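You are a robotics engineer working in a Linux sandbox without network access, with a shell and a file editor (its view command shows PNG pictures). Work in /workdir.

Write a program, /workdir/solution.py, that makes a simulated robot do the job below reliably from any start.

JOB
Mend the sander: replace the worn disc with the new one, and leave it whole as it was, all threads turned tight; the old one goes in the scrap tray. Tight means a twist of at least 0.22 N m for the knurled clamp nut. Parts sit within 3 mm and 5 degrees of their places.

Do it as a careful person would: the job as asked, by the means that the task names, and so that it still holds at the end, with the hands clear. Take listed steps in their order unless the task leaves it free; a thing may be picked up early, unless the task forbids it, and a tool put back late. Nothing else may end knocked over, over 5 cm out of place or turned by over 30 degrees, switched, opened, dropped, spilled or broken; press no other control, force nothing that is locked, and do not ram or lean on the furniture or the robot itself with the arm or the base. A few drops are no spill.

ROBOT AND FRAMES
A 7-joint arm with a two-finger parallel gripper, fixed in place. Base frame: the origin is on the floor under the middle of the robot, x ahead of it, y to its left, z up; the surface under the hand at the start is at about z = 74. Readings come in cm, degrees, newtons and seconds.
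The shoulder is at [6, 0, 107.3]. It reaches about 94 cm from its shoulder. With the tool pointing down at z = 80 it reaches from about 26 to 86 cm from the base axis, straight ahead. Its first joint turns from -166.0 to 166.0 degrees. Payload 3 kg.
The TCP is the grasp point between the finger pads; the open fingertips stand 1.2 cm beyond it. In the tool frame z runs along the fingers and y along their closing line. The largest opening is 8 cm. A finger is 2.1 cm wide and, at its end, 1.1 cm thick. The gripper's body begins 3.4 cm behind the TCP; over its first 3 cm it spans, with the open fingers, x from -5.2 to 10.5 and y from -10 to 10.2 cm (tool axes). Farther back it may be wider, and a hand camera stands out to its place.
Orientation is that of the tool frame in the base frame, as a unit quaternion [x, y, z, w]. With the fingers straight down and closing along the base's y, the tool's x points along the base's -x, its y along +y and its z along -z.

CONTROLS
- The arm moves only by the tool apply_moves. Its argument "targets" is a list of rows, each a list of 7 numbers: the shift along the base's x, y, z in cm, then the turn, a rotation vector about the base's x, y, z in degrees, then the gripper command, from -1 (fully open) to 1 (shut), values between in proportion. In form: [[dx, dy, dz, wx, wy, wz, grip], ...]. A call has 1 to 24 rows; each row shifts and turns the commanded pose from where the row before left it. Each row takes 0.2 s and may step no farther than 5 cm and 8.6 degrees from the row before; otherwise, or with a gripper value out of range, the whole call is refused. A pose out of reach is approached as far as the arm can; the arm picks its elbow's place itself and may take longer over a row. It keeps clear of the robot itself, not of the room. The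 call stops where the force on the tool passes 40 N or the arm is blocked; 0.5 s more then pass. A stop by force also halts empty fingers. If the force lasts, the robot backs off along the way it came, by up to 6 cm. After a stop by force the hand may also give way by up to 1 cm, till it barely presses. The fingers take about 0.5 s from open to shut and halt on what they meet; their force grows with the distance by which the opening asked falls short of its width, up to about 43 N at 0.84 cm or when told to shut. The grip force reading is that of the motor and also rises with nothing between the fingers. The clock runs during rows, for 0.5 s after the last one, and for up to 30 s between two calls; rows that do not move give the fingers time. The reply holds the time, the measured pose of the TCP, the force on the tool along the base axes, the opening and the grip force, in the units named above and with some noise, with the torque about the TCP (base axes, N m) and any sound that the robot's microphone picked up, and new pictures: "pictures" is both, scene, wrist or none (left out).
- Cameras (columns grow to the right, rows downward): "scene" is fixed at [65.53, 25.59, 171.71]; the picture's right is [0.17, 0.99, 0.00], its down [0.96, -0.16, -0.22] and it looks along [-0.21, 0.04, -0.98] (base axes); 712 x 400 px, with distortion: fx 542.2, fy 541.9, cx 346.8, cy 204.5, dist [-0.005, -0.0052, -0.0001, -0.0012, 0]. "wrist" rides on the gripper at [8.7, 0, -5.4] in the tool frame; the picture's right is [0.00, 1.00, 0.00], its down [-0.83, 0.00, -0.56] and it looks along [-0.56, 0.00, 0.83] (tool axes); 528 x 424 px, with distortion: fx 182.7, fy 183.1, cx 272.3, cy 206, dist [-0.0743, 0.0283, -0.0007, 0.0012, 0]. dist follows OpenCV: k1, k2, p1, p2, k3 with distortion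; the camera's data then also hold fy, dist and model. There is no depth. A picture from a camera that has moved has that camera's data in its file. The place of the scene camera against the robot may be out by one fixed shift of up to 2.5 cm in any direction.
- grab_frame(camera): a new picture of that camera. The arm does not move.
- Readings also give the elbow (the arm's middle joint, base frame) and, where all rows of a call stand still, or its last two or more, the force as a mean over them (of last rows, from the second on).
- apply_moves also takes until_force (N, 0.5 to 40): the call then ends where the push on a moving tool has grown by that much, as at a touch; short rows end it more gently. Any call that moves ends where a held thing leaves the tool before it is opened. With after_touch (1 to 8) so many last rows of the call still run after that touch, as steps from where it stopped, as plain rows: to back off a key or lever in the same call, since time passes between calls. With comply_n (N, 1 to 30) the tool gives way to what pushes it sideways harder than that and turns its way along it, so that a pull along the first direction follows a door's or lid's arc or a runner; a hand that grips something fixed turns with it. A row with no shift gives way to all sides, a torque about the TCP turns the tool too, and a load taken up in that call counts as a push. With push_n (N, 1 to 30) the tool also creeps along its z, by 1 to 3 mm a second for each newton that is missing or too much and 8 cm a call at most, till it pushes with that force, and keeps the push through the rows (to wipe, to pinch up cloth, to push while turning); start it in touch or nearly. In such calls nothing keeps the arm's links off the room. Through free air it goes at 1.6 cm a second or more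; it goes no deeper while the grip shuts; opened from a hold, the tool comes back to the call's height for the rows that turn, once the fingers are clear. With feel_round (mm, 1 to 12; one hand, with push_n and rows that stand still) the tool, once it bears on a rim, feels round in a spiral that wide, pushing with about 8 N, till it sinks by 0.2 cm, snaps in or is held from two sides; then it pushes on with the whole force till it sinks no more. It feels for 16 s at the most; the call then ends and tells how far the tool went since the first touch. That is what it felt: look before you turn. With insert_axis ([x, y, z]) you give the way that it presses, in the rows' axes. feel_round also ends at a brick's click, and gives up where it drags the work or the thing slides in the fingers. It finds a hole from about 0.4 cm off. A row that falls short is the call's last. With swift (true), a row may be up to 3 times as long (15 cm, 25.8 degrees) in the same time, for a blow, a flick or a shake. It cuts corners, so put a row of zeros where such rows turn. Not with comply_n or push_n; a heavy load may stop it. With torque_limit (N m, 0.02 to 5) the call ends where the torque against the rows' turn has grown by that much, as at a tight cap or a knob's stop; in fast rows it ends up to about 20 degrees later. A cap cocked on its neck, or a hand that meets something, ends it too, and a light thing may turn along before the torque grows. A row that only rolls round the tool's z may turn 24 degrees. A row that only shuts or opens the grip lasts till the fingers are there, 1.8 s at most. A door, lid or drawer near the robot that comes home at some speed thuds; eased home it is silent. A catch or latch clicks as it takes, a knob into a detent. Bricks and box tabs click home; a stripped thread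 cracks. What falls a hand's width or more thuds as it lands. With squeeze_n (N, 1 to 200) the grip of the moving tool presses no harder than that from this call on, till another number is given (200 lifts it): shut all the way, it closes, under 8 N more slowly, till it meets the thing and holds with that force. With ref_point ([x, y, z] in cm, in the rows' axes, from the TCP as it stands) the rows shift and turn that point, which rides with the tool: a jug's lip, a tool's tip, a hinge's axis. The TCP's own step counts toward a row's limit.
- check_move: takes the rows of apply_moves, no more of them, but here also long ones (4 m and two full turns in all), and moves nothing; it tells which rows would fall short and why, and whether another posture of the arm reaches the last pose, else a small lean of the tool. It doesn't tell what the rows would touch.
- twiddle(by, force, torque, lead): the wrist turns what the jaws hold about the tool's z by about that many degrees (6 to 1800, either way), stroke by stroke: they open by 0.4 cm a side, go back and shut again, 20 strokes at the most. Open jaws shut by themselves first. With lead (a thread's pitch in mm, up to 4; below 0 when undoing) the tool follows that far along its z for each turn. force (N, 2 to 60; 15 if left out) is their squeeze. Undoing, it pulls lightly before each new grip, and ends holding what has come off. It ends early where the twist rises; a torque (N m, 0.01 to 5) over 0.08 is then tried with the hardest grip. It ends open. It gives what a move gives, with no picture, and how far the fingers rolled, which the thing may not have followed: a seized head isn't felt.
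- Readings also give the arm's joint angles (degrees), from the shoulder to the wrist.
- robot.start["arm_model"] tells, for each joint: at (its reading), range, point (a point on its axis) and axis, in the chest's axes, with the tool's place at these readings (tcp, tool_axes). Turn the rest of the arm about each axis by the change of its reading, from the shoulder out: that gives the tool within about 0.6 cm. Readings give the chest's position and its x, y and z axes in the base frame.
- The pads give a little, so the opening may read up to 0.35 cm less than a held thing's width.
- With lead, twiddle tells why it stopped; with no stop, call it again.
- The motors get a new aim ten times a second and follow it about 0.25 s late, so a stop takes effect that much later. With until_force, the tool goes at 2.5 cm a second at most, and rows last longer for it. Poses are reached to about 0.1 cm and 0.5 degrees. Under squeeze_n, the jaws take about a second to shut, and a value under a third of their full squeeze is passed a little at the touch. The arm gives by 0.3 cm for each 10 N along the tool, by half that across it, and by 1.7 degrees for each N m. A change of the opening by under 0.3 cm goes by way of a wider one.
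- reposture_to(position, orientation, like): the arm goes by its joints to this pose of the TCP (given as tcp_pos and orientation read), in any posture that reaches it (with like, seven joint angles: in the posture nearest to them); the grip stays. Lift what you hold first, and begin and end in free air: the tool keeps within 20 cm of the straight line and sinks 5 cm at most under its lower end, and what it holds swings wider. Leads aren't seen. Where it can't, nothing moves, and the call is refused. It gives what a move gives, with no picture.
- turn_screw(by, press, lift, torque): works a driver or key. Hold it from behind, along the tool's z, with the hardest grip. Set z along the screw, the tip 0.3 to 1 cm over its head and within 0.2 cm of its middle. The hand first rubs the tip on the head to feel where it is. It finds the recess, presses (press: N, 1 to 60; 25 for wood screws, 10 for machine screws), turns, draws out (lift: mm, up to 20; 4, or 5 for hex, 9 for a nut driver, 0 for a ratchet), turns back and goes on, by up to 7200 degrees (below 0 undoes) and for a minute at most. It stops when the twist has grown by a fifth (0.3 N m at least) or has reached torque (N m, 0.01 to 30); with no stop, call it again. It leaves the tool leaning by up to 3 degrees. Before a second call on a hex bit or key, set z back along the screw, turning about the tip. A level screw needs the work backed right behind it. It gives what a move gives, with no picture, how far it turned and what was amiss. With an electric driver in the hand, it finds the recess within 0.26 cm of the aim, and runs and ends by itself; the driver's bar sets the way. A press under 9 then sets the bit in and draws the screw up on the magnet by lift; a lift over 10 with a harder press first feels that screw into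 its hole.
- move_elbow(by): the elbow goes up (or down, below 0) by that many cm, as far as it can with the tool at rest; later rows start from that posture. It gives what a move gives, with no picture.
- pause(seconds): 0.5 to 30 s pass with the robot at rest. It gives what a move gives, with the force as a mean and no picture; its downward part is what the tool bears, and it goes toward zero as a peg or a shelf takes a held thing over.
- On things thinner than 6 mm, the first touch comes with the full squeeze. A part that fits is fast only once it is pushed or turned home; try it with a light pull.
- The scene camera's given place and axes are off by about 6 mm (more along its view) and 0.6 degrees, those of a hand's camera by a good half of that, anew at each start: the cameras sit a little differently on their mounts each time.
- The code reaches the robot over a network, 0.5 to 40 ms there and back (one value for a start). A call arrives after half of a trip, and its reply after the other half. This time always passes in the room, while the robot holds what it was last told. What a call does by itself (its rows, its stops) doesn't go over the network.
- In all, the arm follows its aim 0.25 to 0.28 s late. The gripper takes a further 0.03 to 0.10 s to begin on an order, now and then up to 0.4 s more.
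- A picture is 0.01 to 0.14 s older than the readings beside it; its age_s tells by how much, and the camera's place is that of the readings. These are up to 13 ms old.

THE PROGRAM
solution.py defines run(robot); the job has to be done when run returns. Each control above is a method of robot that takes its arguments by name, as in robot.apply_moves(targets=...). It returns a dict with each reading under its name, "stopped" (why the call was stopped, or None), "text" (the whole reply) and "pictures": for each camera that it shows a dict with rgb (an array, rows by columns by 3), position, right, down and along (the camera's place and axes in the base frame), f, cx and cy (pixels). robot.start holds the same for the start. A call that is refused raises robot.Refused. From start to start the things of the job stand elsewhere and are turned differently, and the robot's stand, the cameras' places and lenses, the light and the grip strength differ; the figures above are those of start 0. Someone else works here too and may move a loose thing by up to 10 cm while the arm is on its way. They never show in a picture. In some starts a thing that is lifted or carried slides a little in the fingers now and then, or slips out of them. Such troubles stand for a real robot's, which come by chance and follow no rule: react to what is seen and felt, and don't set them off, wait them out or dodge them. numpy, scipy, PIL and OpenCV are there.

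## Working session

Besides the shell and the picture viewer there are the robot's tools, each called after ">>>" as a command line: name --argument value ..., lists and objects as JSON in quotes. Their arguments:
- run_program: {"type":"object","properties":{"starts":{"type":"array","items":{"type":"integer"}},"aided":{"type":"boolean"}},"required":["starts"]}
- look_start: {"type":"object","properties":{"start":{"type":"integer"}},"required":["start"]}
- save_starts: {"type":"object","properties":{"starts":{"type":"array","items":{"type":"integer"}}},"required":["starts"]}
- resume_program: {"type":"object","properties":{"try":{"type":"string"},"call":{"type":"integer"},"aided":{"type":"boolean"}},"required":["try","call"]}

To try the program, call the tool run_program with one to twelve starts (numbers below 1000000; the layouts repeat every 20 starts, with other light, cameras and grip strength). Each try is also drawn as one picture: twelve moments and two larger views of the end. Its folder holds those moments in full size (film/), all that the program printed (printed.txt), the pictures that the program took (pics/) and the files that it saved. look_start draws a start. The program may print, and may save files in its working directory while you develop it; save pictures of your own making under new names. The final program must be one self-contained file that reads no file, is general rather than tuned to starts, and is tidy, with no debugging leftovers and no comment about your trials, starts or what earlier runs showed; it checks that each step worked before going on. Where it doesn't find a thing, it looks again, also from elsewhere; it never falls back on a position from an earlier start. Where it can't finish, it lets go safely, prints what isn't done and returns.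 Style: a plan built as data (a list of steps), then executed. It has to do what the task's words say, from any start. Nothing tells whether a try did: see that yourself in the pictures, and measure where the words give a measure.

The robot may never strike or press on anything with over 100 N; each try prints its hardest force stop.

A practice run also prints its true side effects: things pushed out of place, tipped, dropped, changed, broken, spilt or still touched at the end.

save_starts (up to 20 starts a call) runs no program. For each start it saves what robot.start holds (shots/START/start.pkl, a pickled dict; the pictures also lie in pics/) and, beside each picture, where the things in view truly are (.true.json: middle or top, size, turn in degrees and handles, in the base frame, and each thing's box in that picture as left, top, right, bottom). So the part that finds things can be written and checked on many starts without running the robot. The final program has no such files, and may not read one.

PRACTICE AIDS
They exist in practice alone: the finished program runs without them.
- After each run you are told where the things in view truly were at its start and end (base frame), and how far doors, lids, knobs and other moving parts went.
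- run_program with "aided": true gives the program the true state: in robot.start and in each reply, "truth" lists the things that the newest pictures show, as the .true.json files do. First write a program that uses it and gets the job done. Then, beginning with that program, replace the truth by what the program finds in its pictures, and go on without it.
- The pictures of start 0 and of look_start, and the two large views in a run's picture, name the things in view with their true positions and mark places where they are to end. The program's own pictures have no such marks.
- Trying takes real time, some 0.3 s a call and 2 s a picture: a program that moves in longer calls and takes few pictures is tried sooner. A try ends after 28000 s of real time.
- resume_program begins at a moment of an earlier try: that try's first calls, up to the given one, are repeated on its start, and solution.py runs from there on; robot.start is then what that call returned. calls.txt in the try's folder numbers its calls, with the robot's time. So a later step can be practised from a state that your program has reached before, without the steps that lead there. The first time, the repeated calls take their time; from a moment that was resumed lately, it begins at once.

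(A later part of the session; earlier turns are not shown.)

```bash
cd /workdir; cat dev/x10.py dev/x13.py dev/x15.py; for r in 031_start51 036_start42 045_start71 046_start71 047_start71 048_start71; do echo "=== $r"; cut -c1-200 runs/$r/printed.txt | head -60; done
```

```text
_left={'worn disc':1}
def HOOK(job,place,att):
    n=job.load.part.name; c=job.tray.centre
    if _left.get(n) and apart(place,c)<1:
        _S['px'].drop=lambda q: apart(q,c)<0.6 and q[2]<_random.uniform(84,93); _left[n]-=1
_tw=Arm.twist
def _twist(s):
    r=_tw(s); _S['px'].grab_frame('wrist'); _log('angle hand %.1f nut %s twist %.2f'%(s.attitude.yaw,_T['knur']['yaw'],r)); return r
Arm.twist=_twist
def _undo(job):
    arm=job.arm; job.touch_nut(); job.grip_on_spindle(NUT_TOP,0); _log('UNDO')
    for i in range(25):
        arm.screw(1.0,1.0); arm.twist()
    arm.open(5.6); job.rise()
PLAN.append(('undo',_undo))

_run2=_run
def _run(robot):
    _run2(robot)
    job=_S['job']; arm=job.arm
    job.touch_nut(); idle=arm.twist()
    job.grip_on_spindle(NUT_TOP,-45)
    out=[]
    for i in range(36):
        arm.screw(1.0,1.0); raw=arm.reading['ft_torque'][2]-idle; t=arm.twist()-idle
        l=robot.r.grab_frame(camera='wrist')
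        tr=[x for x in l['truth'] if 'nut' in x['name']]
        out.append('%.2f/%.2f@%s'%(raw,t,tr[0].get('turn',tr[0].get('yaw',tr[0])) if tr else '?'))
    print('UNDO',' '.join(out))
    arm.open(5.6); job.rise()

PLAN[:]=PLAN[:2]
_run2=_run
def _run(robot):
    _run2(robot)
    job=_S['job']; arm=job.arm
    job.touch_nut(); idle=arm.twist()
    job.grip_on_spindle(NUT_TOP,160)
    out=[]; data=[]
    for i in range(60):
        arm.screw(-1.5,1.5); raw=arm.reading['ft_torque'][2]-idle; rs=[]
        for _ in range(4):
            arm.send([np.zeros(6)]); rs.append(arm.reading['ft_torque'][2]-idle)
        l=robot.r.grab_frame(camera='wrist')
        tr=[x for x in l['truth'] if 'nut' in x['name']]
        a=-45-tr[0]['yaw'] if tr else np.nan
        data.append([a,raw,*rs,arm.attitude.yaw,arm.reading['grip_width'],*arm.reading['force']])
        out.append('%.2f/%.2f@%.0f'%(raw,np.mean(rs),a))
    print('f',arm.reading['grasp_force'],'TIGHTEN',' '.join(out))
    np.save('tight.npy',np.array(data))
    arm.open(5.6); job.rise()
=== 031_start51
{'at': [66.4, -16.92, 18.24, 130.48, 5.73, 65.74, 81.54], 'range': [[-164.0, 164.0], [-99.0, 99.0], [-164.0, 164.0], [6.0, 174.0], [-164.0, 164.0], [-33.0, 179.0], [-209.0, 119.0]], 'point': [[6.0, 0.
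(44.6, 24, 97) (-63, 0, 0) -> [44.64 23.8  96.98] [-63.   0.  -0.] [35.1, -7.5, -3.5, 143.6, -0.4, 44.0, 94.9] [9.33, 1.67, 139.75]
(42.85, 19.15, 97) (112, 0, -36) -> [42.74 19.27 97.01] [112.  -0. -36.] [26.7, -14.8, -13.6, 158.7, -96.7, -2.2, -2.2] [6.48, -1.84, 139.99]
(42.85, 19.15, 85) (112, 0, -36) -> [42.59 19.26 84.84] [112.  -0. -36.] [16.5, 6.9, 8.9, 147.5, -164.2, 10.6, 76.6] [17.21, 4.56, 137.63]
(42.85, 19.15, 78.5) (112, 0, -36) -> [42.85 19.19 78.5 ] [112.  -0. -36.] [2.7, 19.1, 20.9, 146.3, -163.7, 21.1, 71.2] [23.54, 4.07, 134.75]
(42.85, 19.15, 87) (112, 0, -36) -> [42.95 19.04 87.15] [112.  -0. -36.] [1.1, 3.8, 22.8, 147.3, -161.2, 7.0, 72.0] [15.64, 3.34, 138.46]
(41.5, 18.5, 90) (112, 0, -36) -> [41.63 18.56 89.9 ] [112.   0. -36.] [1.5, -2.8, 23.4, 149.3, -163.6, 2.7, 76.5] [11.8, 3.28, 139.25]
{'stopped': None, 'text': 'every row is in reach', 'every row is in reach': '', 'truth': [{'name': 'new disc', 'centre': [35.7, 51.8, 75.4], 'size': [10.0, 10.0, 2.8], 'yaw': -40.0, 'tilt': 0, 'foot_t
(41.5, 18.5, 100) (112, 0, -36) -> [ 41.43  18.39 100.1 ] [112.   0. -36.] [-6.3, -17.9, 25.0, 146.6, -147.0, -15.9, 58.8] [3.87, 3.6, 139.77]
!! the arm fell short of its aim clock: 21.4
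tcp_pos: [45.25, 17.56, 99.85]
orientation: [0.725, -0.661, 0.125, -0.147]
force: [-0.8, -0.8, 0.5]
ft_torque: [0.04, -0.02, 0.0]
grip_width: 8.0
grasp_force: 0.0
joint angles: [-65.3, -15.0, 84.4, 128.1, -162.2, -32.6, 93.2]
elbow: [10.43, 9.89, 137.75]
out of reach, approached as far as the arm can: row 1 (row 1: joint 5, 6 at its end (1 is at the shoulder); short by 0.9 cm and 5.0 degrees)
joints allow a turn about the tool's z of: [30.0, -300.0]
chest position: [-0.0, -0.01, 107.31]
chest axes: [[1.0, 0.0, 0.0], [0.0, 1.0, 0.0001], [0.0, -0.0001, 1.0]]
(57, 15, 100) (48, 0, 22) -> [45.25 17.56 99.85] [ 95.  -1. -22.] [-65.3, -15.0, 84.4, 128.1, -162.2, -32.6, 93.2] [10.43, 9.89, 137.75]
(47, 18, 93) (96, 0, -21) -> [46.89 17.8  92.98] [ 96.   0. -21.] [-91.9, -21.5, 107.5, 129.2, -144.9, -27.5, 75.4] [14.35, 13.74, 135.83]
!! the arm fell short of its aim clock: 24.9
tcp_pos: [46.95, 17.87, 92.84]
orientation: [-0.585, 0.796, -0.126, 0.096]
force: [0.1, 0.4, -0.3]
ft_torque: [-0.02, 0.0, 0.02]
grip_width: 8.0
grasp_force: 0.1
joint angles: [-97.3, -24.9, 117.9, 122.1, -161.8, -32.8, 118.8]
elbow: [15.12, 15.6, 133.99]
out of reach, approached as far as the arm can: row 1 (row 1: joint 5, 6, 7 at its end (1 is at the shoulder); short by 0.1 cm and 6.0 degrees)
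joints allow a turn about the tool's z of: [0.0, -330.0]
chest position: [-0.0, -0.0, 107.31]
chest axes: [[1.0, 0.0, 0.0], [0.0, 1.0, 0.0], [0.0, 0.0, 1.0]]
(47, 18, 93) (-63, 0, 0) -> [46.95 17.87 92.84] [ 73.  -0. -18.] [-97.3, -24.9, 117.9, 122.1, -161.8, -32.8, 118.8] [15.12, 15.6, 133.99]
clock: 29.9
tcp_pos: [44.94, 19.99, 108.0]
orientation: [-0.5, 0.866, 0.002, -0.001]
force: [-0.6, 0.4, -0.4]
ft_torque: [0.01, -0.01, 0.01]
grip_width: 8.0
grasp_force: 0.0
joint angles: [26.5, -19.2, 0.5, 137.9, 0.4, 61.5, -33.1]
elbow: [3.44, -1.05, 140.07]
chest position: [-0.0, -0.0, 107.31]
chest axes: [[1.0, 0.0, 0.0], [0.0, 1.0, 0.0], [0.0, 0.0, 1.0]]
(47, 18, 93) (-63, 0, 0) -> [47.06 18.19 92.95] [-63.  -0.  -0.] [11.6, -3.4, 12.4, 146.1, 1.1, 37.4, 86.2] [11.68, 2.9, 139.23]
=== 036_start42
stopped None
text clock: 687.0
tcp_pos: [60.42, 41.65, 92.8]
orientation: [0.947, 0.32, 0.0, -0.001]
force: [0.7, -0.4, -0.2]
ft_torque: [-0.02, -0.01, 0.02]
grip_width: 5.6
grasp_force: 0.1
joint angles: [163.7, -78.5, -92.4, 88.6, -78.3, 87.8, -145.4]
elbow: [37.98, -0.77, 113.14]
out of reach, approached as far as the arm can: row 1 (row 1: joint 1 at its end (1 is at the shoulder); short by 2.9 cm and 0.0 degrees)
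joints allow a turn about the tool's z of: [260.0, -60.0]
chest position: [-0.0, 0.01, 107.3]
chest axes: [[1.0, 0.0, 0.0], [0.0, 1.0, 0.0], [0.0, 0.0, 1.0]]
stops so far: 1, the hardest at 40 N
clock 687.0
tcp_pos [60.42, 41.65, 92.8]
orientation [0.947, 0.32, 0.0, -0.001]
force [0.7, -0.4, -0.2]
ft_torque [-0.02, -0.01, 0.02]
grip_width 5.6
grasp_force 0.1
joint angles [163.7, -78.5, -92.4, 88.6, -78.3, 87.8, -145.4]
elbow [37.98, -0.77, 113.14]
out of reach, approached as far as the arm can row 1 (row 1: joint 1 at its end (1 is at the shoulder); short by 2.9 cm and 0.0 degrees)
joints allow a turn about the tool's z of [260.0, -60.0]
chest position [-0.0, 0.01, 107.3]
chest axes [[1.0, 0.0, 0.0], [0.0, 1.0, 0.0], [0.0, 0.0, 1.0]]
stops so far 1, the hardest at 40 N
clock: 688.5
tcp_pos: [50.61, 41.8, 92.81]
orientation: [0.947, 0.32, 0.002, -0.001]
force: [-0.3, -0.3, 0.1]
ft_torque: [0.0, -0.03, -0.02]
grip_width: 4.81
grasp_force: 0.1
joint angles: [157.1, -77.2, -90.0, 107.3, -77.9, 86.1, -133.3]
elbow: [37.94, -4.49, 114.36]
joints allow a turn about the tool's z of: [260.0, -70.0]
chest position: [-0.0, 0.01, 107.3]
chest axes: [[1.0, 0.0, 0.0], [0.0, 1.0, 0.0], [0.0, 0.0, 1.0]]
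stops so far: 1, the hardest at 40 N
clock: 690.1
tcp_pos: [50.69, 41.68, 92.81]
orientation: [0.781, 0.625, -0.003, 0.001]
force: [0.7, -0.3, -0.1]
ft_torque: [-0.01, 0.03, -0.01]
grip_width: 4.81
grasp_force: 0.1
joint angles: [157.3, -79.6, -88.6, 106.8, -79.5, 88.6, -173.2]
elbow: [37.62, -4.32, 113.37]
joints allow a turn about the tool's z of: [300.0, -30.0]
chest position: [0.01, 0.03, 107.3]
chest axes: [[1.0, -0.0001, -0.0001], [0.0001, 1.0, -0.0002], [0.0001, 0.0002, 1.0]]
stops so far: 1, the hardest at 40 N
=== 045_start71
clock: 62.7
tcp_pos: [45.2, 32.52, 87.86]
orientation: [0.999, -0.044, -0.002, -0.001]
force: [-3.3, -0.6, 4.2]
ft_torque: [0.19, -0.02, 0.0]
grip_width: 3.28
grasp_force: 42.9
joint angles: [8.1, 13.9, 30.6, 135.4, -12.6, 33.3, -126.4]
elbow: [19.46, 6.13, 136.17]
joints allow a turn about the tool's z of: [260.0, -110.0]
chest position: [0.0, -0.03, 107.31]
chest axes: [[1.0, 0.0, 0.0001], [0.0, 1.0, 0.0001], [-0.0001, -0.0001, 1.0]]
=== 046_start71
clock: 398.6
tcp_pos: [45.12, 32.49, 89.19]
orientation: [0.045, 0.999, -0.001, 0.002]
force: [0.0, 0.5, 0.4]
ft_torque: [0.0, 0.02, 0.01]
grip_width: 4.29
grasp_force: 42.8
joint angles: [34.5, 10.0, 5.1, 135.8, -2.0, 34.1, 46.4]
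elbow: [16.46, 8.23, 136.87]
joints allow a turn about the tool's z of: [70.0, -290.0]
chest position: [0.01, -0.02, 107.31]
chest axes: [[1.0, 0.0, 0.0], [0.0, 1.0, 0.0], [0.0, 0.0, 1.0]]
=== 047_start71
clock: 400.0
tcp_pos: [45.21, 32.47, 89.19]
orientation: [0.045, 0.999, -0.001, 0.002]
force: [0.1, 0.5, 0.4]
mean force: [-0.07, 0.1, 0.07]
ft_torque: [0.01, -0.01, -0.05]
grip_width: 5.57
grasp_force: 0.1
joint angles: [34.5, 10.1, 5.1, 135.7, -2.0, 34.1, 46.3]
elbow: [16.63, 8.15, 137.35]
joints allow a turn about the tool's z of: [70.0, -290.0]
chest position: [0.01, -0.02, 107.31]
chest axes: [[1.0, 0.0, 0.0], [0.0, 1.0, 0.0], [0.0, 0.0, 1.0]]
=== 048_start71
clock: 614.0
tcp_pos: [40.56, 28.76, 104.86]
orientation: [0.752, 0.659, -0.006, 0.002]
force: [0.0, 0.4, 0.3]
ft_torque: [0.0, 0.0, 0.01]
grip_width: 5.61
grasp_force: 0.0
joint angles: [-18.3, -26.3, 54.6, 137.4, 23.8, 61.5, 118.7]
elbow: [-1.44, 9.33, 137.67]
joints allow a turn about the tool's z of: [20.0, -340.0]
chest position: [0.01, -0.02, 107.31]
chest axes: [[1.0, 0.0, 0.0], [0.0, 1.0, 0.0], [0.0, 0.0, 1.0]]
```

```bash
cd /workdir; cat dev/e7.py dev/e8.py | cut -c1-260; for r in 008_start0 009_start0 010_start0; do echo "=== $r"; cut -c1-220 runs/$r/printed.txt | tail -50; done
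```

```text
def run(robot):
    a=A(robot,-1)
    n=np.array([55.87,36.07,87.1])
    def S(tag): a.show(tag); print('    ',things(a.last).get('knur'))
    def T(k=6):
        v=[]
        for i in range(k): a.last=robot.pause(seconds=.5); v.append(a.last['ft_torque'][2])
        return np.mean(v).round(3),np.std(v).round(3)
    a.go([n[0],n[1],92],45,grip=1,pictures='wrist',tail=2)
    a.go([n[0],n[1],90],tail=2)
    a.go([n[0],n[1],88.5],step=.1,until_force=2); S('touch')
    a.rows([[0]*6]*8,push_n=3); S('push3'); print(a.extra())
    a.rows([[0]*6]*8,push_n=8); S('push8'); a.sync()
    a.go([n[0],n[1],91],tail=1); a.setgrip(gw(5))
    for yaw,off in [(0,[0.0,0.15]),(-90,[-.15,0])]:
        a.go([n[0]+off[0],n[1]+off[1],87.7],yaw if yaw==0 else -60,tail=3,step=1); S('open')
        a.setgrip(1,n=6,squeeze_n=40); S('shut')
        a.rows([[0]*6]*6,comply_n=1); S('comply');a.sync()
        a.setgrip(gw(5)); S('open')
    a.go([n[0],n[1],87.7],-50,tail=3); a.fine([n[0],n[1],87.7])
    a.setgrip(1,n=6,squeeze_n=200); S('shut')
    for i in range(8):
        a.rows([[0,0,0,0,0,1.0]]+[[0]*6]*2); print(T(3),round(a.yaw,1),things(a.last).get('knur'))
    a.sync(); a.setgrip(gw(4.6))
    z=87.7
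    for i in range(9):
        a.go([n[0],n[1],z],-35,rstep=8,tail=2)
        a.setgrip(1,n=3,squeeze_n=25); S('shut')
        a.rows([[0,0,0.01,0,0,24]]*10+[[0]*6]*2); S('rolled'); z+=.1; a.sync()
        if i>=4:
            a.go(a.cp+[0,0,.6],step=.15,until_force=5,tail=2,check=False); S('pull')
            if not a.last['stopped']: break
        a.setgrip(gw(4.6),n=2)
def run(robot):
    a=A(robot,gw(5))
    n=np.array([55.86,36.06,87.1])
    def S(tag): print(tag,a.last['clock'],round(a.yaw,1),a.last['ft_torque'][2],things(a.last).get('knur'),(a.last['stopped'] or '')[:60], [l for l in a.last['text'].split('\n') if 'sound' in l or 'rolled' in l or 'strokes' in l or 'heard' in l])
    for tq in [0.22,0.22,0.3,0.3,0.4,0.4,0.5,0.5,0.6]:
        a.go([n[0],n[1],87.7],150,tail=2)
        a.setgrip(1,n=3,squeeze_n=200); 
        a.rows([[0,0,0,0,0,-3]]*24,torque_limit=tq); S('own %.2f'%tq); a.sync()
        a.setgrip(gw(4.6),n=2); S('  open')
    for tq in [0.4,0.5,0.6]:
        a.last=robot.twiddle(by=90,force=40,torque=tq,lead=0.01); S('tw %.2f'%tq); a.sync()
    for tq in [0.05,0.1,0.15,0.22,0.3,0.4]:
        a.go([n[0],n[1],87.7],100,tail=2)
        a.setgrip(1,n=3,squeeze_n=200); 
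        a.rows([[0,0,0,0,0,1.5]]*6,torque_limit=tq); S('undo %.2f'%tq); a.sync()
        a.setgrip(gw(4.6),n=2)
=== 008_start0
[63.24 53.79 82.09]
over nut t 288.9 p [63.11, 53.7, 82.07] yaw 200.1 lean 0.1 F [0.1, -0.8, 0.9] T [-0.02, -0.01, 0.01] w 6.0 g 0.1 j7 -144.7 stop  
     {'new ': ([55.9, 36.0, 84.8], -74.0, 0), 'knur': ([63.3, 53.8, 74.9], 129.0, 0), 'worn': ([69.3, 21.1, 75.8], -44.0, 0)}
[63.1  53.63 82.01]
[63.1  53.63 82.01]
[63.1  53.63 82.01]
[63.1  53.63 82.01]
   fine [ 0.2   0.17 -0.01]
   fine [-0.05 -0.02  0.  ]
   fine [-0.04 -0.02 -0.01]
   fine [-0.04 -0.02  0.  ]
   fine [-0.04 -0.02  0.  ]
at nut t 302.3 p [63.26, 53.74, 75.65] yaw 200.1 lean 0.1 F [-0.27, 0.22, 0.17] T [-0.01, 0.04, -0.01] w 6.0 g 0.0 j7 -145.9 stop  
     {'new ': ([55.9, 36.0, 84.8], -74.0, 0), 'knur': ([63.3, 53.8, 74.9], 129.0, 0), 'worn': ([69.3, 21.1, 75.8], -44.0, 0)}
   fine [ 0.04  0.06 -0.1 ]
   fine [ 0.   -0.06  0.13]
   fine [-0.07  0.06 -0.12]
   fine [ 0.08 -0.08  0.05]
   fine [0.01 0.02 0.04]
shut t 308.3 p [63.29, 53.78, 75.5] yaw 200.1 lean 0.1 F [-0.01, 0.14, -0.02] T [-0.01, 0.02, -0.01] w 3.25 g 43.3 j7 -146.0 stop  
     {'new ': ([55.9, 36.0, 84.8], -74.0, 0), 'knur': ([63.3, 53.8, 74.9], 129.0, 0), 'worn': ([69.3, 21.1, 75.8], -44.0, 0)}
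up t 310.2 p [63.37, 53.84, 91.99] yaw 200.1 lean 0.1 F [-0.2, -0.32, -0.43] T [-0.02, 0.01, -0.03] w 3.25 g 43.0 j7 -145.5 stop  
     {'new ': ([55.9, 36.0, 84.8], -74.0, 0), 'knur': ([63.4, 53.8, 91.4], 129.0, 0), 'worn': ([69.3, 21.1, 75.8], -44.0, 0)}
over t 315.2 p [55.96, 35.99, 90.05] yaw 45.4 lean 0.1 F [-0.21, -0.26, -0.96] T [0.02, 0.03, 0.0] w 3.25 g 42.7 j7 -2.5 stop  
     {'new ': ([55.9, 36.0, 84.8], -74.0, 0), 'knur': ([56.0, 36.0, 89.5], -26.0, 0), 'worn': ([69.3, 21.1, 75.8], -44.0, 0)}
   fine [-0.09  0.08 -0.85]
   fine [ 0.    0.03 -0.01]
   fine [ 0.    0.03 -0.01]
   fine [ 0.   -0.06  0.03]
   fine [ 0.   -0.06  0.03]
seat t 323.0 p [55.84, 36.03, 88.58] yaw 44.8 lean 0.1 F [-1.2, 0.4, -0.3] T [0.03, -0.03, -0.03] w 3.21 g 42.8 j7 -1.5 stop stopped in row 8: the force on the tool  
     {'new ': ([55.9, 36.0, 84.8], -74.0, 0), 'knur': ([55.9, 36.1, 87.9], -28.0, 0), 'worn': ([69.3, 21.1, 75.8], -44.0, 0)}
p t 324.0 p [55.84, 36.03, 88.58] yaw 44.9 lean 0.1 F [-0.34, 0.88, -0.82] T [0.03, 0.01, -0.01] w 3.21 g 42.6 j7 -1.5 stop  
     {'new ': ([55.9, 36.0, 84.8], -74.0, 0), 'knur': ([55.9, 36.1, 87.9], -28.0, 0), 'worn': ([69.3, 21.1, 75.8], -44.0, 0)}
tw t 376.2 p [55.82, 36.05, 88.32] yaw 44.2 lean 0.5 F [-0.23, 0.33, 0.02] T [0.01, 0.0, -0.01] w 5.08 g 0.2 j7 -8.5 stop  
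     {'new ': ([55.9, 36.0, 84.8], -74.0, 0), 'knur': ([55.9, 36.1, 87.6], -30.0, 0), 'worn': ([69.3, 21.1, 75.8], -44.0, 0)}
fingers rolled: 720.0; strokes: 6
{'new ': ([55.9, 36.0, 84.8], -74.0, 0), 'knur': ([55.9, 36.1, 87.6], -30.0, 0), 'worn': ([69.3, 21.1, 75.8], -44.0, 0)}
tw t 429.8 p [55.86, 36.05, 88.0] yaw 43.4 lean 0.5 F [0.01, -0.05, 0.13] T [-0.02, 0.0, 0.04] w 5.08 g 0.1 j7 -7.9 stop  
     {'new ': ([55.9, 36.0, 84.8], -74.0, 0), 'knur': ([55.9, 36.1, 87.3], -31.0, 0), 'worn': ([69.3, 21.1, 75.8], -44.0, 0)}
fingers rolled: 720.0; strokes: 6
{'new ': ([55.9, 36.0, 84.8], -74.0, 0), 'knur': ([55.9, 36.1, 87.3], -31.0, 0), 'worn': ([69.3, 21.1, 75.8], -44.0, 0)}
tw t 483.7 p [55.87, 36.06, 87.76] yaw 42.9 lean 0.5 F [-0.13, 0.13, -0.03] T [-0.02, 0.01, 0.02] w 5.07 g 0.2 j7 -7.6 stop  
     {'new ': ([55.9, 36.0, 84.8], -74.0, 0), 'knur': ([55.9, 36.1, 87.1], 98.0, 0), 'worn': ([69.3, 21.1, 75.8], -44.0, 0)}
fingers rolled: 720.0; strokes: 6
{'new ': ([55.9, 36.0, 84.8], -74.0, 0), 'knur': ([55.9, 36.1, 87.1], 98.0, 0), 'worn': ([69.3, 21.1, 75.8], -44.0, 0)}
tw t 519.1 p [55.87, 36.09, 87.78] yaw 80.7 lean 0.9 F [-0.12, -0.08, -0.11] T [0.03, 0.0, 0.02] w 5.15 g 0.1 j7 -42.7 stop the twist at the wrist rose to the torqu 
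     {'new ': ([55.9, 36.0, 84.8], -74.0, 0), 'knur': ([55.9, 36.1, 87.1], 95.0, 0), 'worn': ([69.3, 21.1, 75.8], -44.0, 0)}
fingers rolled: 143.0; strokes: 5; stopped: the twist at the wrist rose to the torque asked for
{'new ': ([55.9, 36.0, 84.8], -74.0, 0), 'knur': ([55.9, 36.1, 87.1], 95.0, 0), 'worn': ([69.3, 21.1, 75.8], -44.0, 0)}
=== 009_start0
(np.float64(-0.007), np.float64(0.012)) -45.0 ([55.9, 36.1, 87.1], -40.0, 0)
(np.float64(0.0), np.float64(0.029)) -43.8 ([55.9, 36.1, 87.1], -39.0, 0)
(np.float64(-0.01), np.float64(0.024)) -42.8 ([55.9, 36.1, 87.1], -38.0, 0)
(np.float64(-0.017), np.float64(0.045)) -41.8 ([55.9, 36.1, 87.1], -37.0, 0)
shut t 75.8 p [55.9, 36.04, 87.74] yaw -35.0 lean 0.2 F [0.36, 0.77, 0.49] T [0.05, -0.08, 0.01] w 3.37 g 22.8 j7 61.7 stop  
     ([55.9, 36.1, 87.1], -37.0, 0)
rolled t 78.8 p [55.82, 36.04, 87.86] yaw 205.4 lean 0.2 F [-1.13, 2.65, 0.18] T [0.0, -0.05, -0.03] w 3.37 g 23.1 j7 -159.8 stop  
     ([55.9, 36.1, 87.2], -156.0, 0)
shut t 89.3 p [55.84, 36.09, 87.89] yaw -35.6 lean 0.4 F [0.2, 0.26, 0.16] T [0.14, -0.17, -0.01] w 3.33 g 24.4 j7 62.7 stop  
     ([55.9, 36.1, 87.2], -156.0, 0)
rolled t 92.2 p [55.86, 36.09, 87.97] yaw 204.7 lean 0.5 F [2.22, 3.16, -0.65] T [-0.02, 0.04, 0.07] w 3.33 g 24.3 j7 -159.6 stop  
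     ([55.9, 36.1, 87.3], 84.0, 0)
shut t 102.8 p [55.88, 36.05, 87.94] yaw -35.2 lean 0.5 F [3.19, 2.58, -0.17] T [-0.06, 0.09, -0.02] w 3.33 g 24.4 j7 62.1 stop  
     ([55.9, 36.1, 87.3], 84.0, 0)
rolled t 105.7 p [55.85, 36.06, 88.06] yaw 204.8 lean 0.3 F [0.04, -0.04, 0.52] T [0.02, -0.02, -0.02] w 3.33 g 24.3 j7 -159.2 stop  
     ([55.9, 36.1, 87.4], -36.0, 0)
shut t 116.2 p [55.84, 36.07, 88.08] yaw -35.0 lean 0.0 F [0.78, 1.53, 0.02] T [-0.03, -0.03, -0.02] w 3.35 g 24.7 j7 62.1 stop  
     ([55.9, 36.1, 87.4], -36.0, 0)
rolled t 119.2 p [55.89, 36.06, 88.18] yaw 205.2 lean 0.1 F [1.17, 1.93, -0.36] T [0.0, 0.03, -0.04] w 3.35 g 25.4 j7 -159.9 stop  
     ([55.9, 36.1, 87.5], -156.0, 0)
shut t 129.4 p [55.88, 36.05, 88.09] yaw -35.3 lean 0.2 F [0.69, 0.92, 0.07] T [0.02, 0.02, 0.0] w 3.37 g 21.5 j7 62.6 stop  
     ([55.9, 36.1, 87.5], -156.0, 0)
rolled t 132.3 p [55.84, 36.08, 88.2] yaw 204.7 lean 0.3 F [-0.21, -0.42, -2.26] T [0.03, 0.01, 0.03] w 3.37 g 21.5 j7 -159.6 stop  
     ([55.9, 36.1, 87.6], 84.0, 0)
pull t 133.5 p [55.84, 36.08, 88.2] yaw 204.6 lean 0.2 F [-1.6, -0.7, -0.8] T [0.01, 0.01, 0.04] w 3.33 g 22.0 j7 -159.4 stop stopped in row 3: the force on the tool  
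     ([55.9, 36.1, 87.6], 84.0, 0)
shut t 143.8 p [55.86, 36.04, 88.23] yaw -35.2 lean 0.4 F [0.07, 0.19, -0.13] T [0.04, -0.02, 0.04] w 3.32 g 25.0 j7 62.1 stop  
     ([55.9, 36.1, 87.6], 84.0, 0)
rolled t 146.8 p [55.85, 36.05, 88.33] yaw 205.0 lean 0.5 F [0.14, 0.31, 0.44] T [0.01, 0.01, 0.0] w 3.32 g 25.2 j7 -159.3 stop  
     ([55.9, 36.1, 87.7], -36.0, 0)
pull t 147.7 p [55.85, 36.05, 88.33] yaw 205.0 lean 0.4 F [0.7, 1.0, 0.8] T [0.02, 0.04, 0.02] w 3.32 g 24.9 j7 -159.3 stop stopped in row 2: the force on the tool  
     ([55.9, 36.1, 87.7], -36.0, 0)
shut t 158.0 p [55.85, 36.08, 88.35] yaw -35.2 lean 0.2 F [0.15, 0.52, 0.2] T [0.01, -0.02, -0.01] w 3.34 g 24.7 j7 63.5 stop  
     ([55.9, 36.1, 87.7], -36.0, 0)
rolled t 160.9 p [55.89, 36.08, 88.47] yaw 204.8 lean 0.1 F [0.4, -0.28, 0.37] T [0.0, 0.01, 0.04] w 3.34 g 25.6 j7 -159.6 stop  
     ([55.9, 36.1, 87.8], -156.0, 0)
pull t 162.2 p [55.89, 36.08, 88.47] yaw 204.8 lean 0.1 F [-0.2, 0.4, -1.6] T [-0.03, 0.0, 0.04] w 3.34 g 25.2 j7 -159.5 stop stopped in row 4: the force on the tool  
     ([55.9, 36.1, 87.8], -156.0, 0)
shut t 172.5 p [55.82, 36.1, 88.47] yaw -34.6 lean 0.1 F [1.31, 1.84, 0.0] T [0.0, 0.02, 0.0] w 3.37 g 25.3 j7 63.0 stop  
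     ([55.9, 36.1, 87.8], -156.0, 0)
rolled t 175.5 p [55.9, 36.09, 88.57] yaw 205.4 lean 0.2 F [4.16, 2.21, -0.34] T [-0.03, -0.03, 0.03] w 3.37 g 26.1 j7 -159.4 stop  
     ([55.9, 36.1, 87.9], 84.0, 0)
pull t 176.6 p [55.9, 36.09, 88.57] yaw 205.7 lean 0.2 F [2.6, -0.6, -0.4] T [-0.06, 0.02, 0.0] w 3.37 g 25.5 j7 -159.6 stop stopped in row 3: the force on the tool  
     ([55.9, 36.1, 87.9], 84.0, 0)
shut t 187.1 p [55.86, 36.09, 88.68] yaw -35.2 lean 0.5 F [1.06, 1.12, 0.01] T [0.06, 0.02, -0.02] w 3.33 g 21.7 j7 64.5 stop  
     ([55.9, 36.1, 87.9], 84.0, 0)
rolled t 190.1 p [55.88, 36.05, 88.72] yaw 204.5 lean 0.3 F [0.48, 0.52, 0.29] T [-0.06, 0.01, 0.01] w 3.33 g 22.2 j7 -158.3 stop  
     ([55.8, 36.0, 87.9], -36.0, 0)
pull t 191.8 p [55.85, 36.04, 89.31] yaw 204.5 lean 0.3 F [-0.03, -0.19, -0.9] T [-0.02, 0.01, -0.02] w 3.33 g 22.4 j7 -158.5 stop  
     ([55.8, 36.0, 88.5], -37.0, 0)
=== 010_start0
shut t 435.9 p [55.83, 36.05, 87.81] yaw 200.2 lean 0.3 F [0.28, -1.19, 0.03] T [-0.01, 0.01, 0.0] w 3.3 g 42.8 j7 -150.8 stop  
     ([55.9, 36.1, 87.3], -31.0, 0)
rolled t 441.2 p [55.88, 36.07, 87.74] yaw 8.1 lean 0.3 F [2.1, -0.5, -0.1] T [-0.14, -0.08, 0.02] w 3.27 g 42.4 j7 25.7 stop  
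     ([55.9, 36.1, 87.3], 137.0, 0)
None
shut t 449.9 p [55.84, 36.06, 87.77] yaw 200.0 lean 0.2 F [0.1, 0.1, 0.23] T [-0.25, -0.04, 0.03] w 3.31 g 42.8 j7 -150.6 stop  
     ([55.9, 36.1, 87.3], 137.0, 0)
rolled t 455.9 p [55.88, 36.08, 87.68] yaw 8.1 lean 0.2 F [1.4, 0.5, -3.8] T [0.1, -0.05, -0.01] w 3.31 g 43.4 j7 25.5 stop  
     ([55.9, 36.1, 87.2], -55.0, 0)
None
shut t 465.2 p [55.77, 36.02, 87.77] yaw 199.9 lean 0.1 F [-0.12, 0.52, 0.32] T [0.16, -0.12, 0.0] w 3.28 g 43.6 j7 -150.6 stop  
     ([55.9, 36.1, 87.2], -55.0, 0)
rolled t 470.5 p [55.99, 36.08, 87.69] yaw 7.8 lean 0.3 F [3.8, 5.1, 1.1] T [0.04, -0.14, 0.08] w 3.28 g 43.4 j7 26.2 stop  
     ([55.9, 36.1, 87.1], 113.0, 0)
None
shut t 479.5 p [55.81, 36.04, 87.76] yaw 200.0 lean 0.1 F [-0.03, -0.05, 0.1] T [0.2, 0.02, -0.05] w 3.31 g 43.4 j7 -150.7 stop  
     ([55.9, 36.1, 87.1], 113.0, 0)
rolled t 480.4 p [55.8, 36.04, 87.76] yaw 193.7 lean 0.1 F [-0.3, 0.9, 1.3] T [0.1, -0.04, 0.01] w 3.29 g 42.8 j7 -144.8 stop stopped in row 3: the torque grew by the 
     ([55.9, 36.1, 87.1], 110.0, 0)
stopped in row 3: the torque grew by the amount asked; the commanded pose is now the measured one
0.01 193.7 ([55.9, 36.1, 87.1], 110.0, 0)
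0.04 192.6 ([55.9, 36.1, 87.1], 109.0, 0)
0.02 191.6 ([55.9, 36.1, 87.1], 108.0, 0)
0.05 190.6 ([55.9, 36.1, 87.1], 107.0, 0)
0.04 189.5 ([55.9, 36.1, 87.1], 106.0, 0)
0.03 188.5 ([55.9, 36.1, 87.1], 106.0, 0)
-0.02 187.5 ([55.9, 36.1, 87.1], 106.0, 0)
0.04 186.5 ([55.9, 36.1, 87.1], 106.0, 0)
-0.04 185.4 ([55.9, 36.1, 87.1], 106.0, 0)
back
-0.09 186.0 ([55.9, 36.1, 87.1], 107.0, 0)
-0.05 186.7 ([55.9, 36.1, 87.1], 108.0, 0)
-0.07 187.5 ([55.9, 36.1, 87.1], 109.0, 0)
-0.05 188.3 ([55.9, 36.1, 87.1], 110.0, 0)
-0.03 188.7 ([55.9, 36.1, 87.1], 110.0, 0)
-0.03 189.3 ([55.9, 36.1, 87.1], 111.0, 0)
-0.02 190.3 ([55.9, 36.1, 87.1], 112.0, 0)
-0.03 190.9 ([55.9, 36.1, 87.1], 113.0, 0)
-0.03 191.6 ([55.9, 36.1, 87.1], 114.0, 0)
-0.03 192.5 ([55.9, 36.1, 87.1], 115.0, 0)
```

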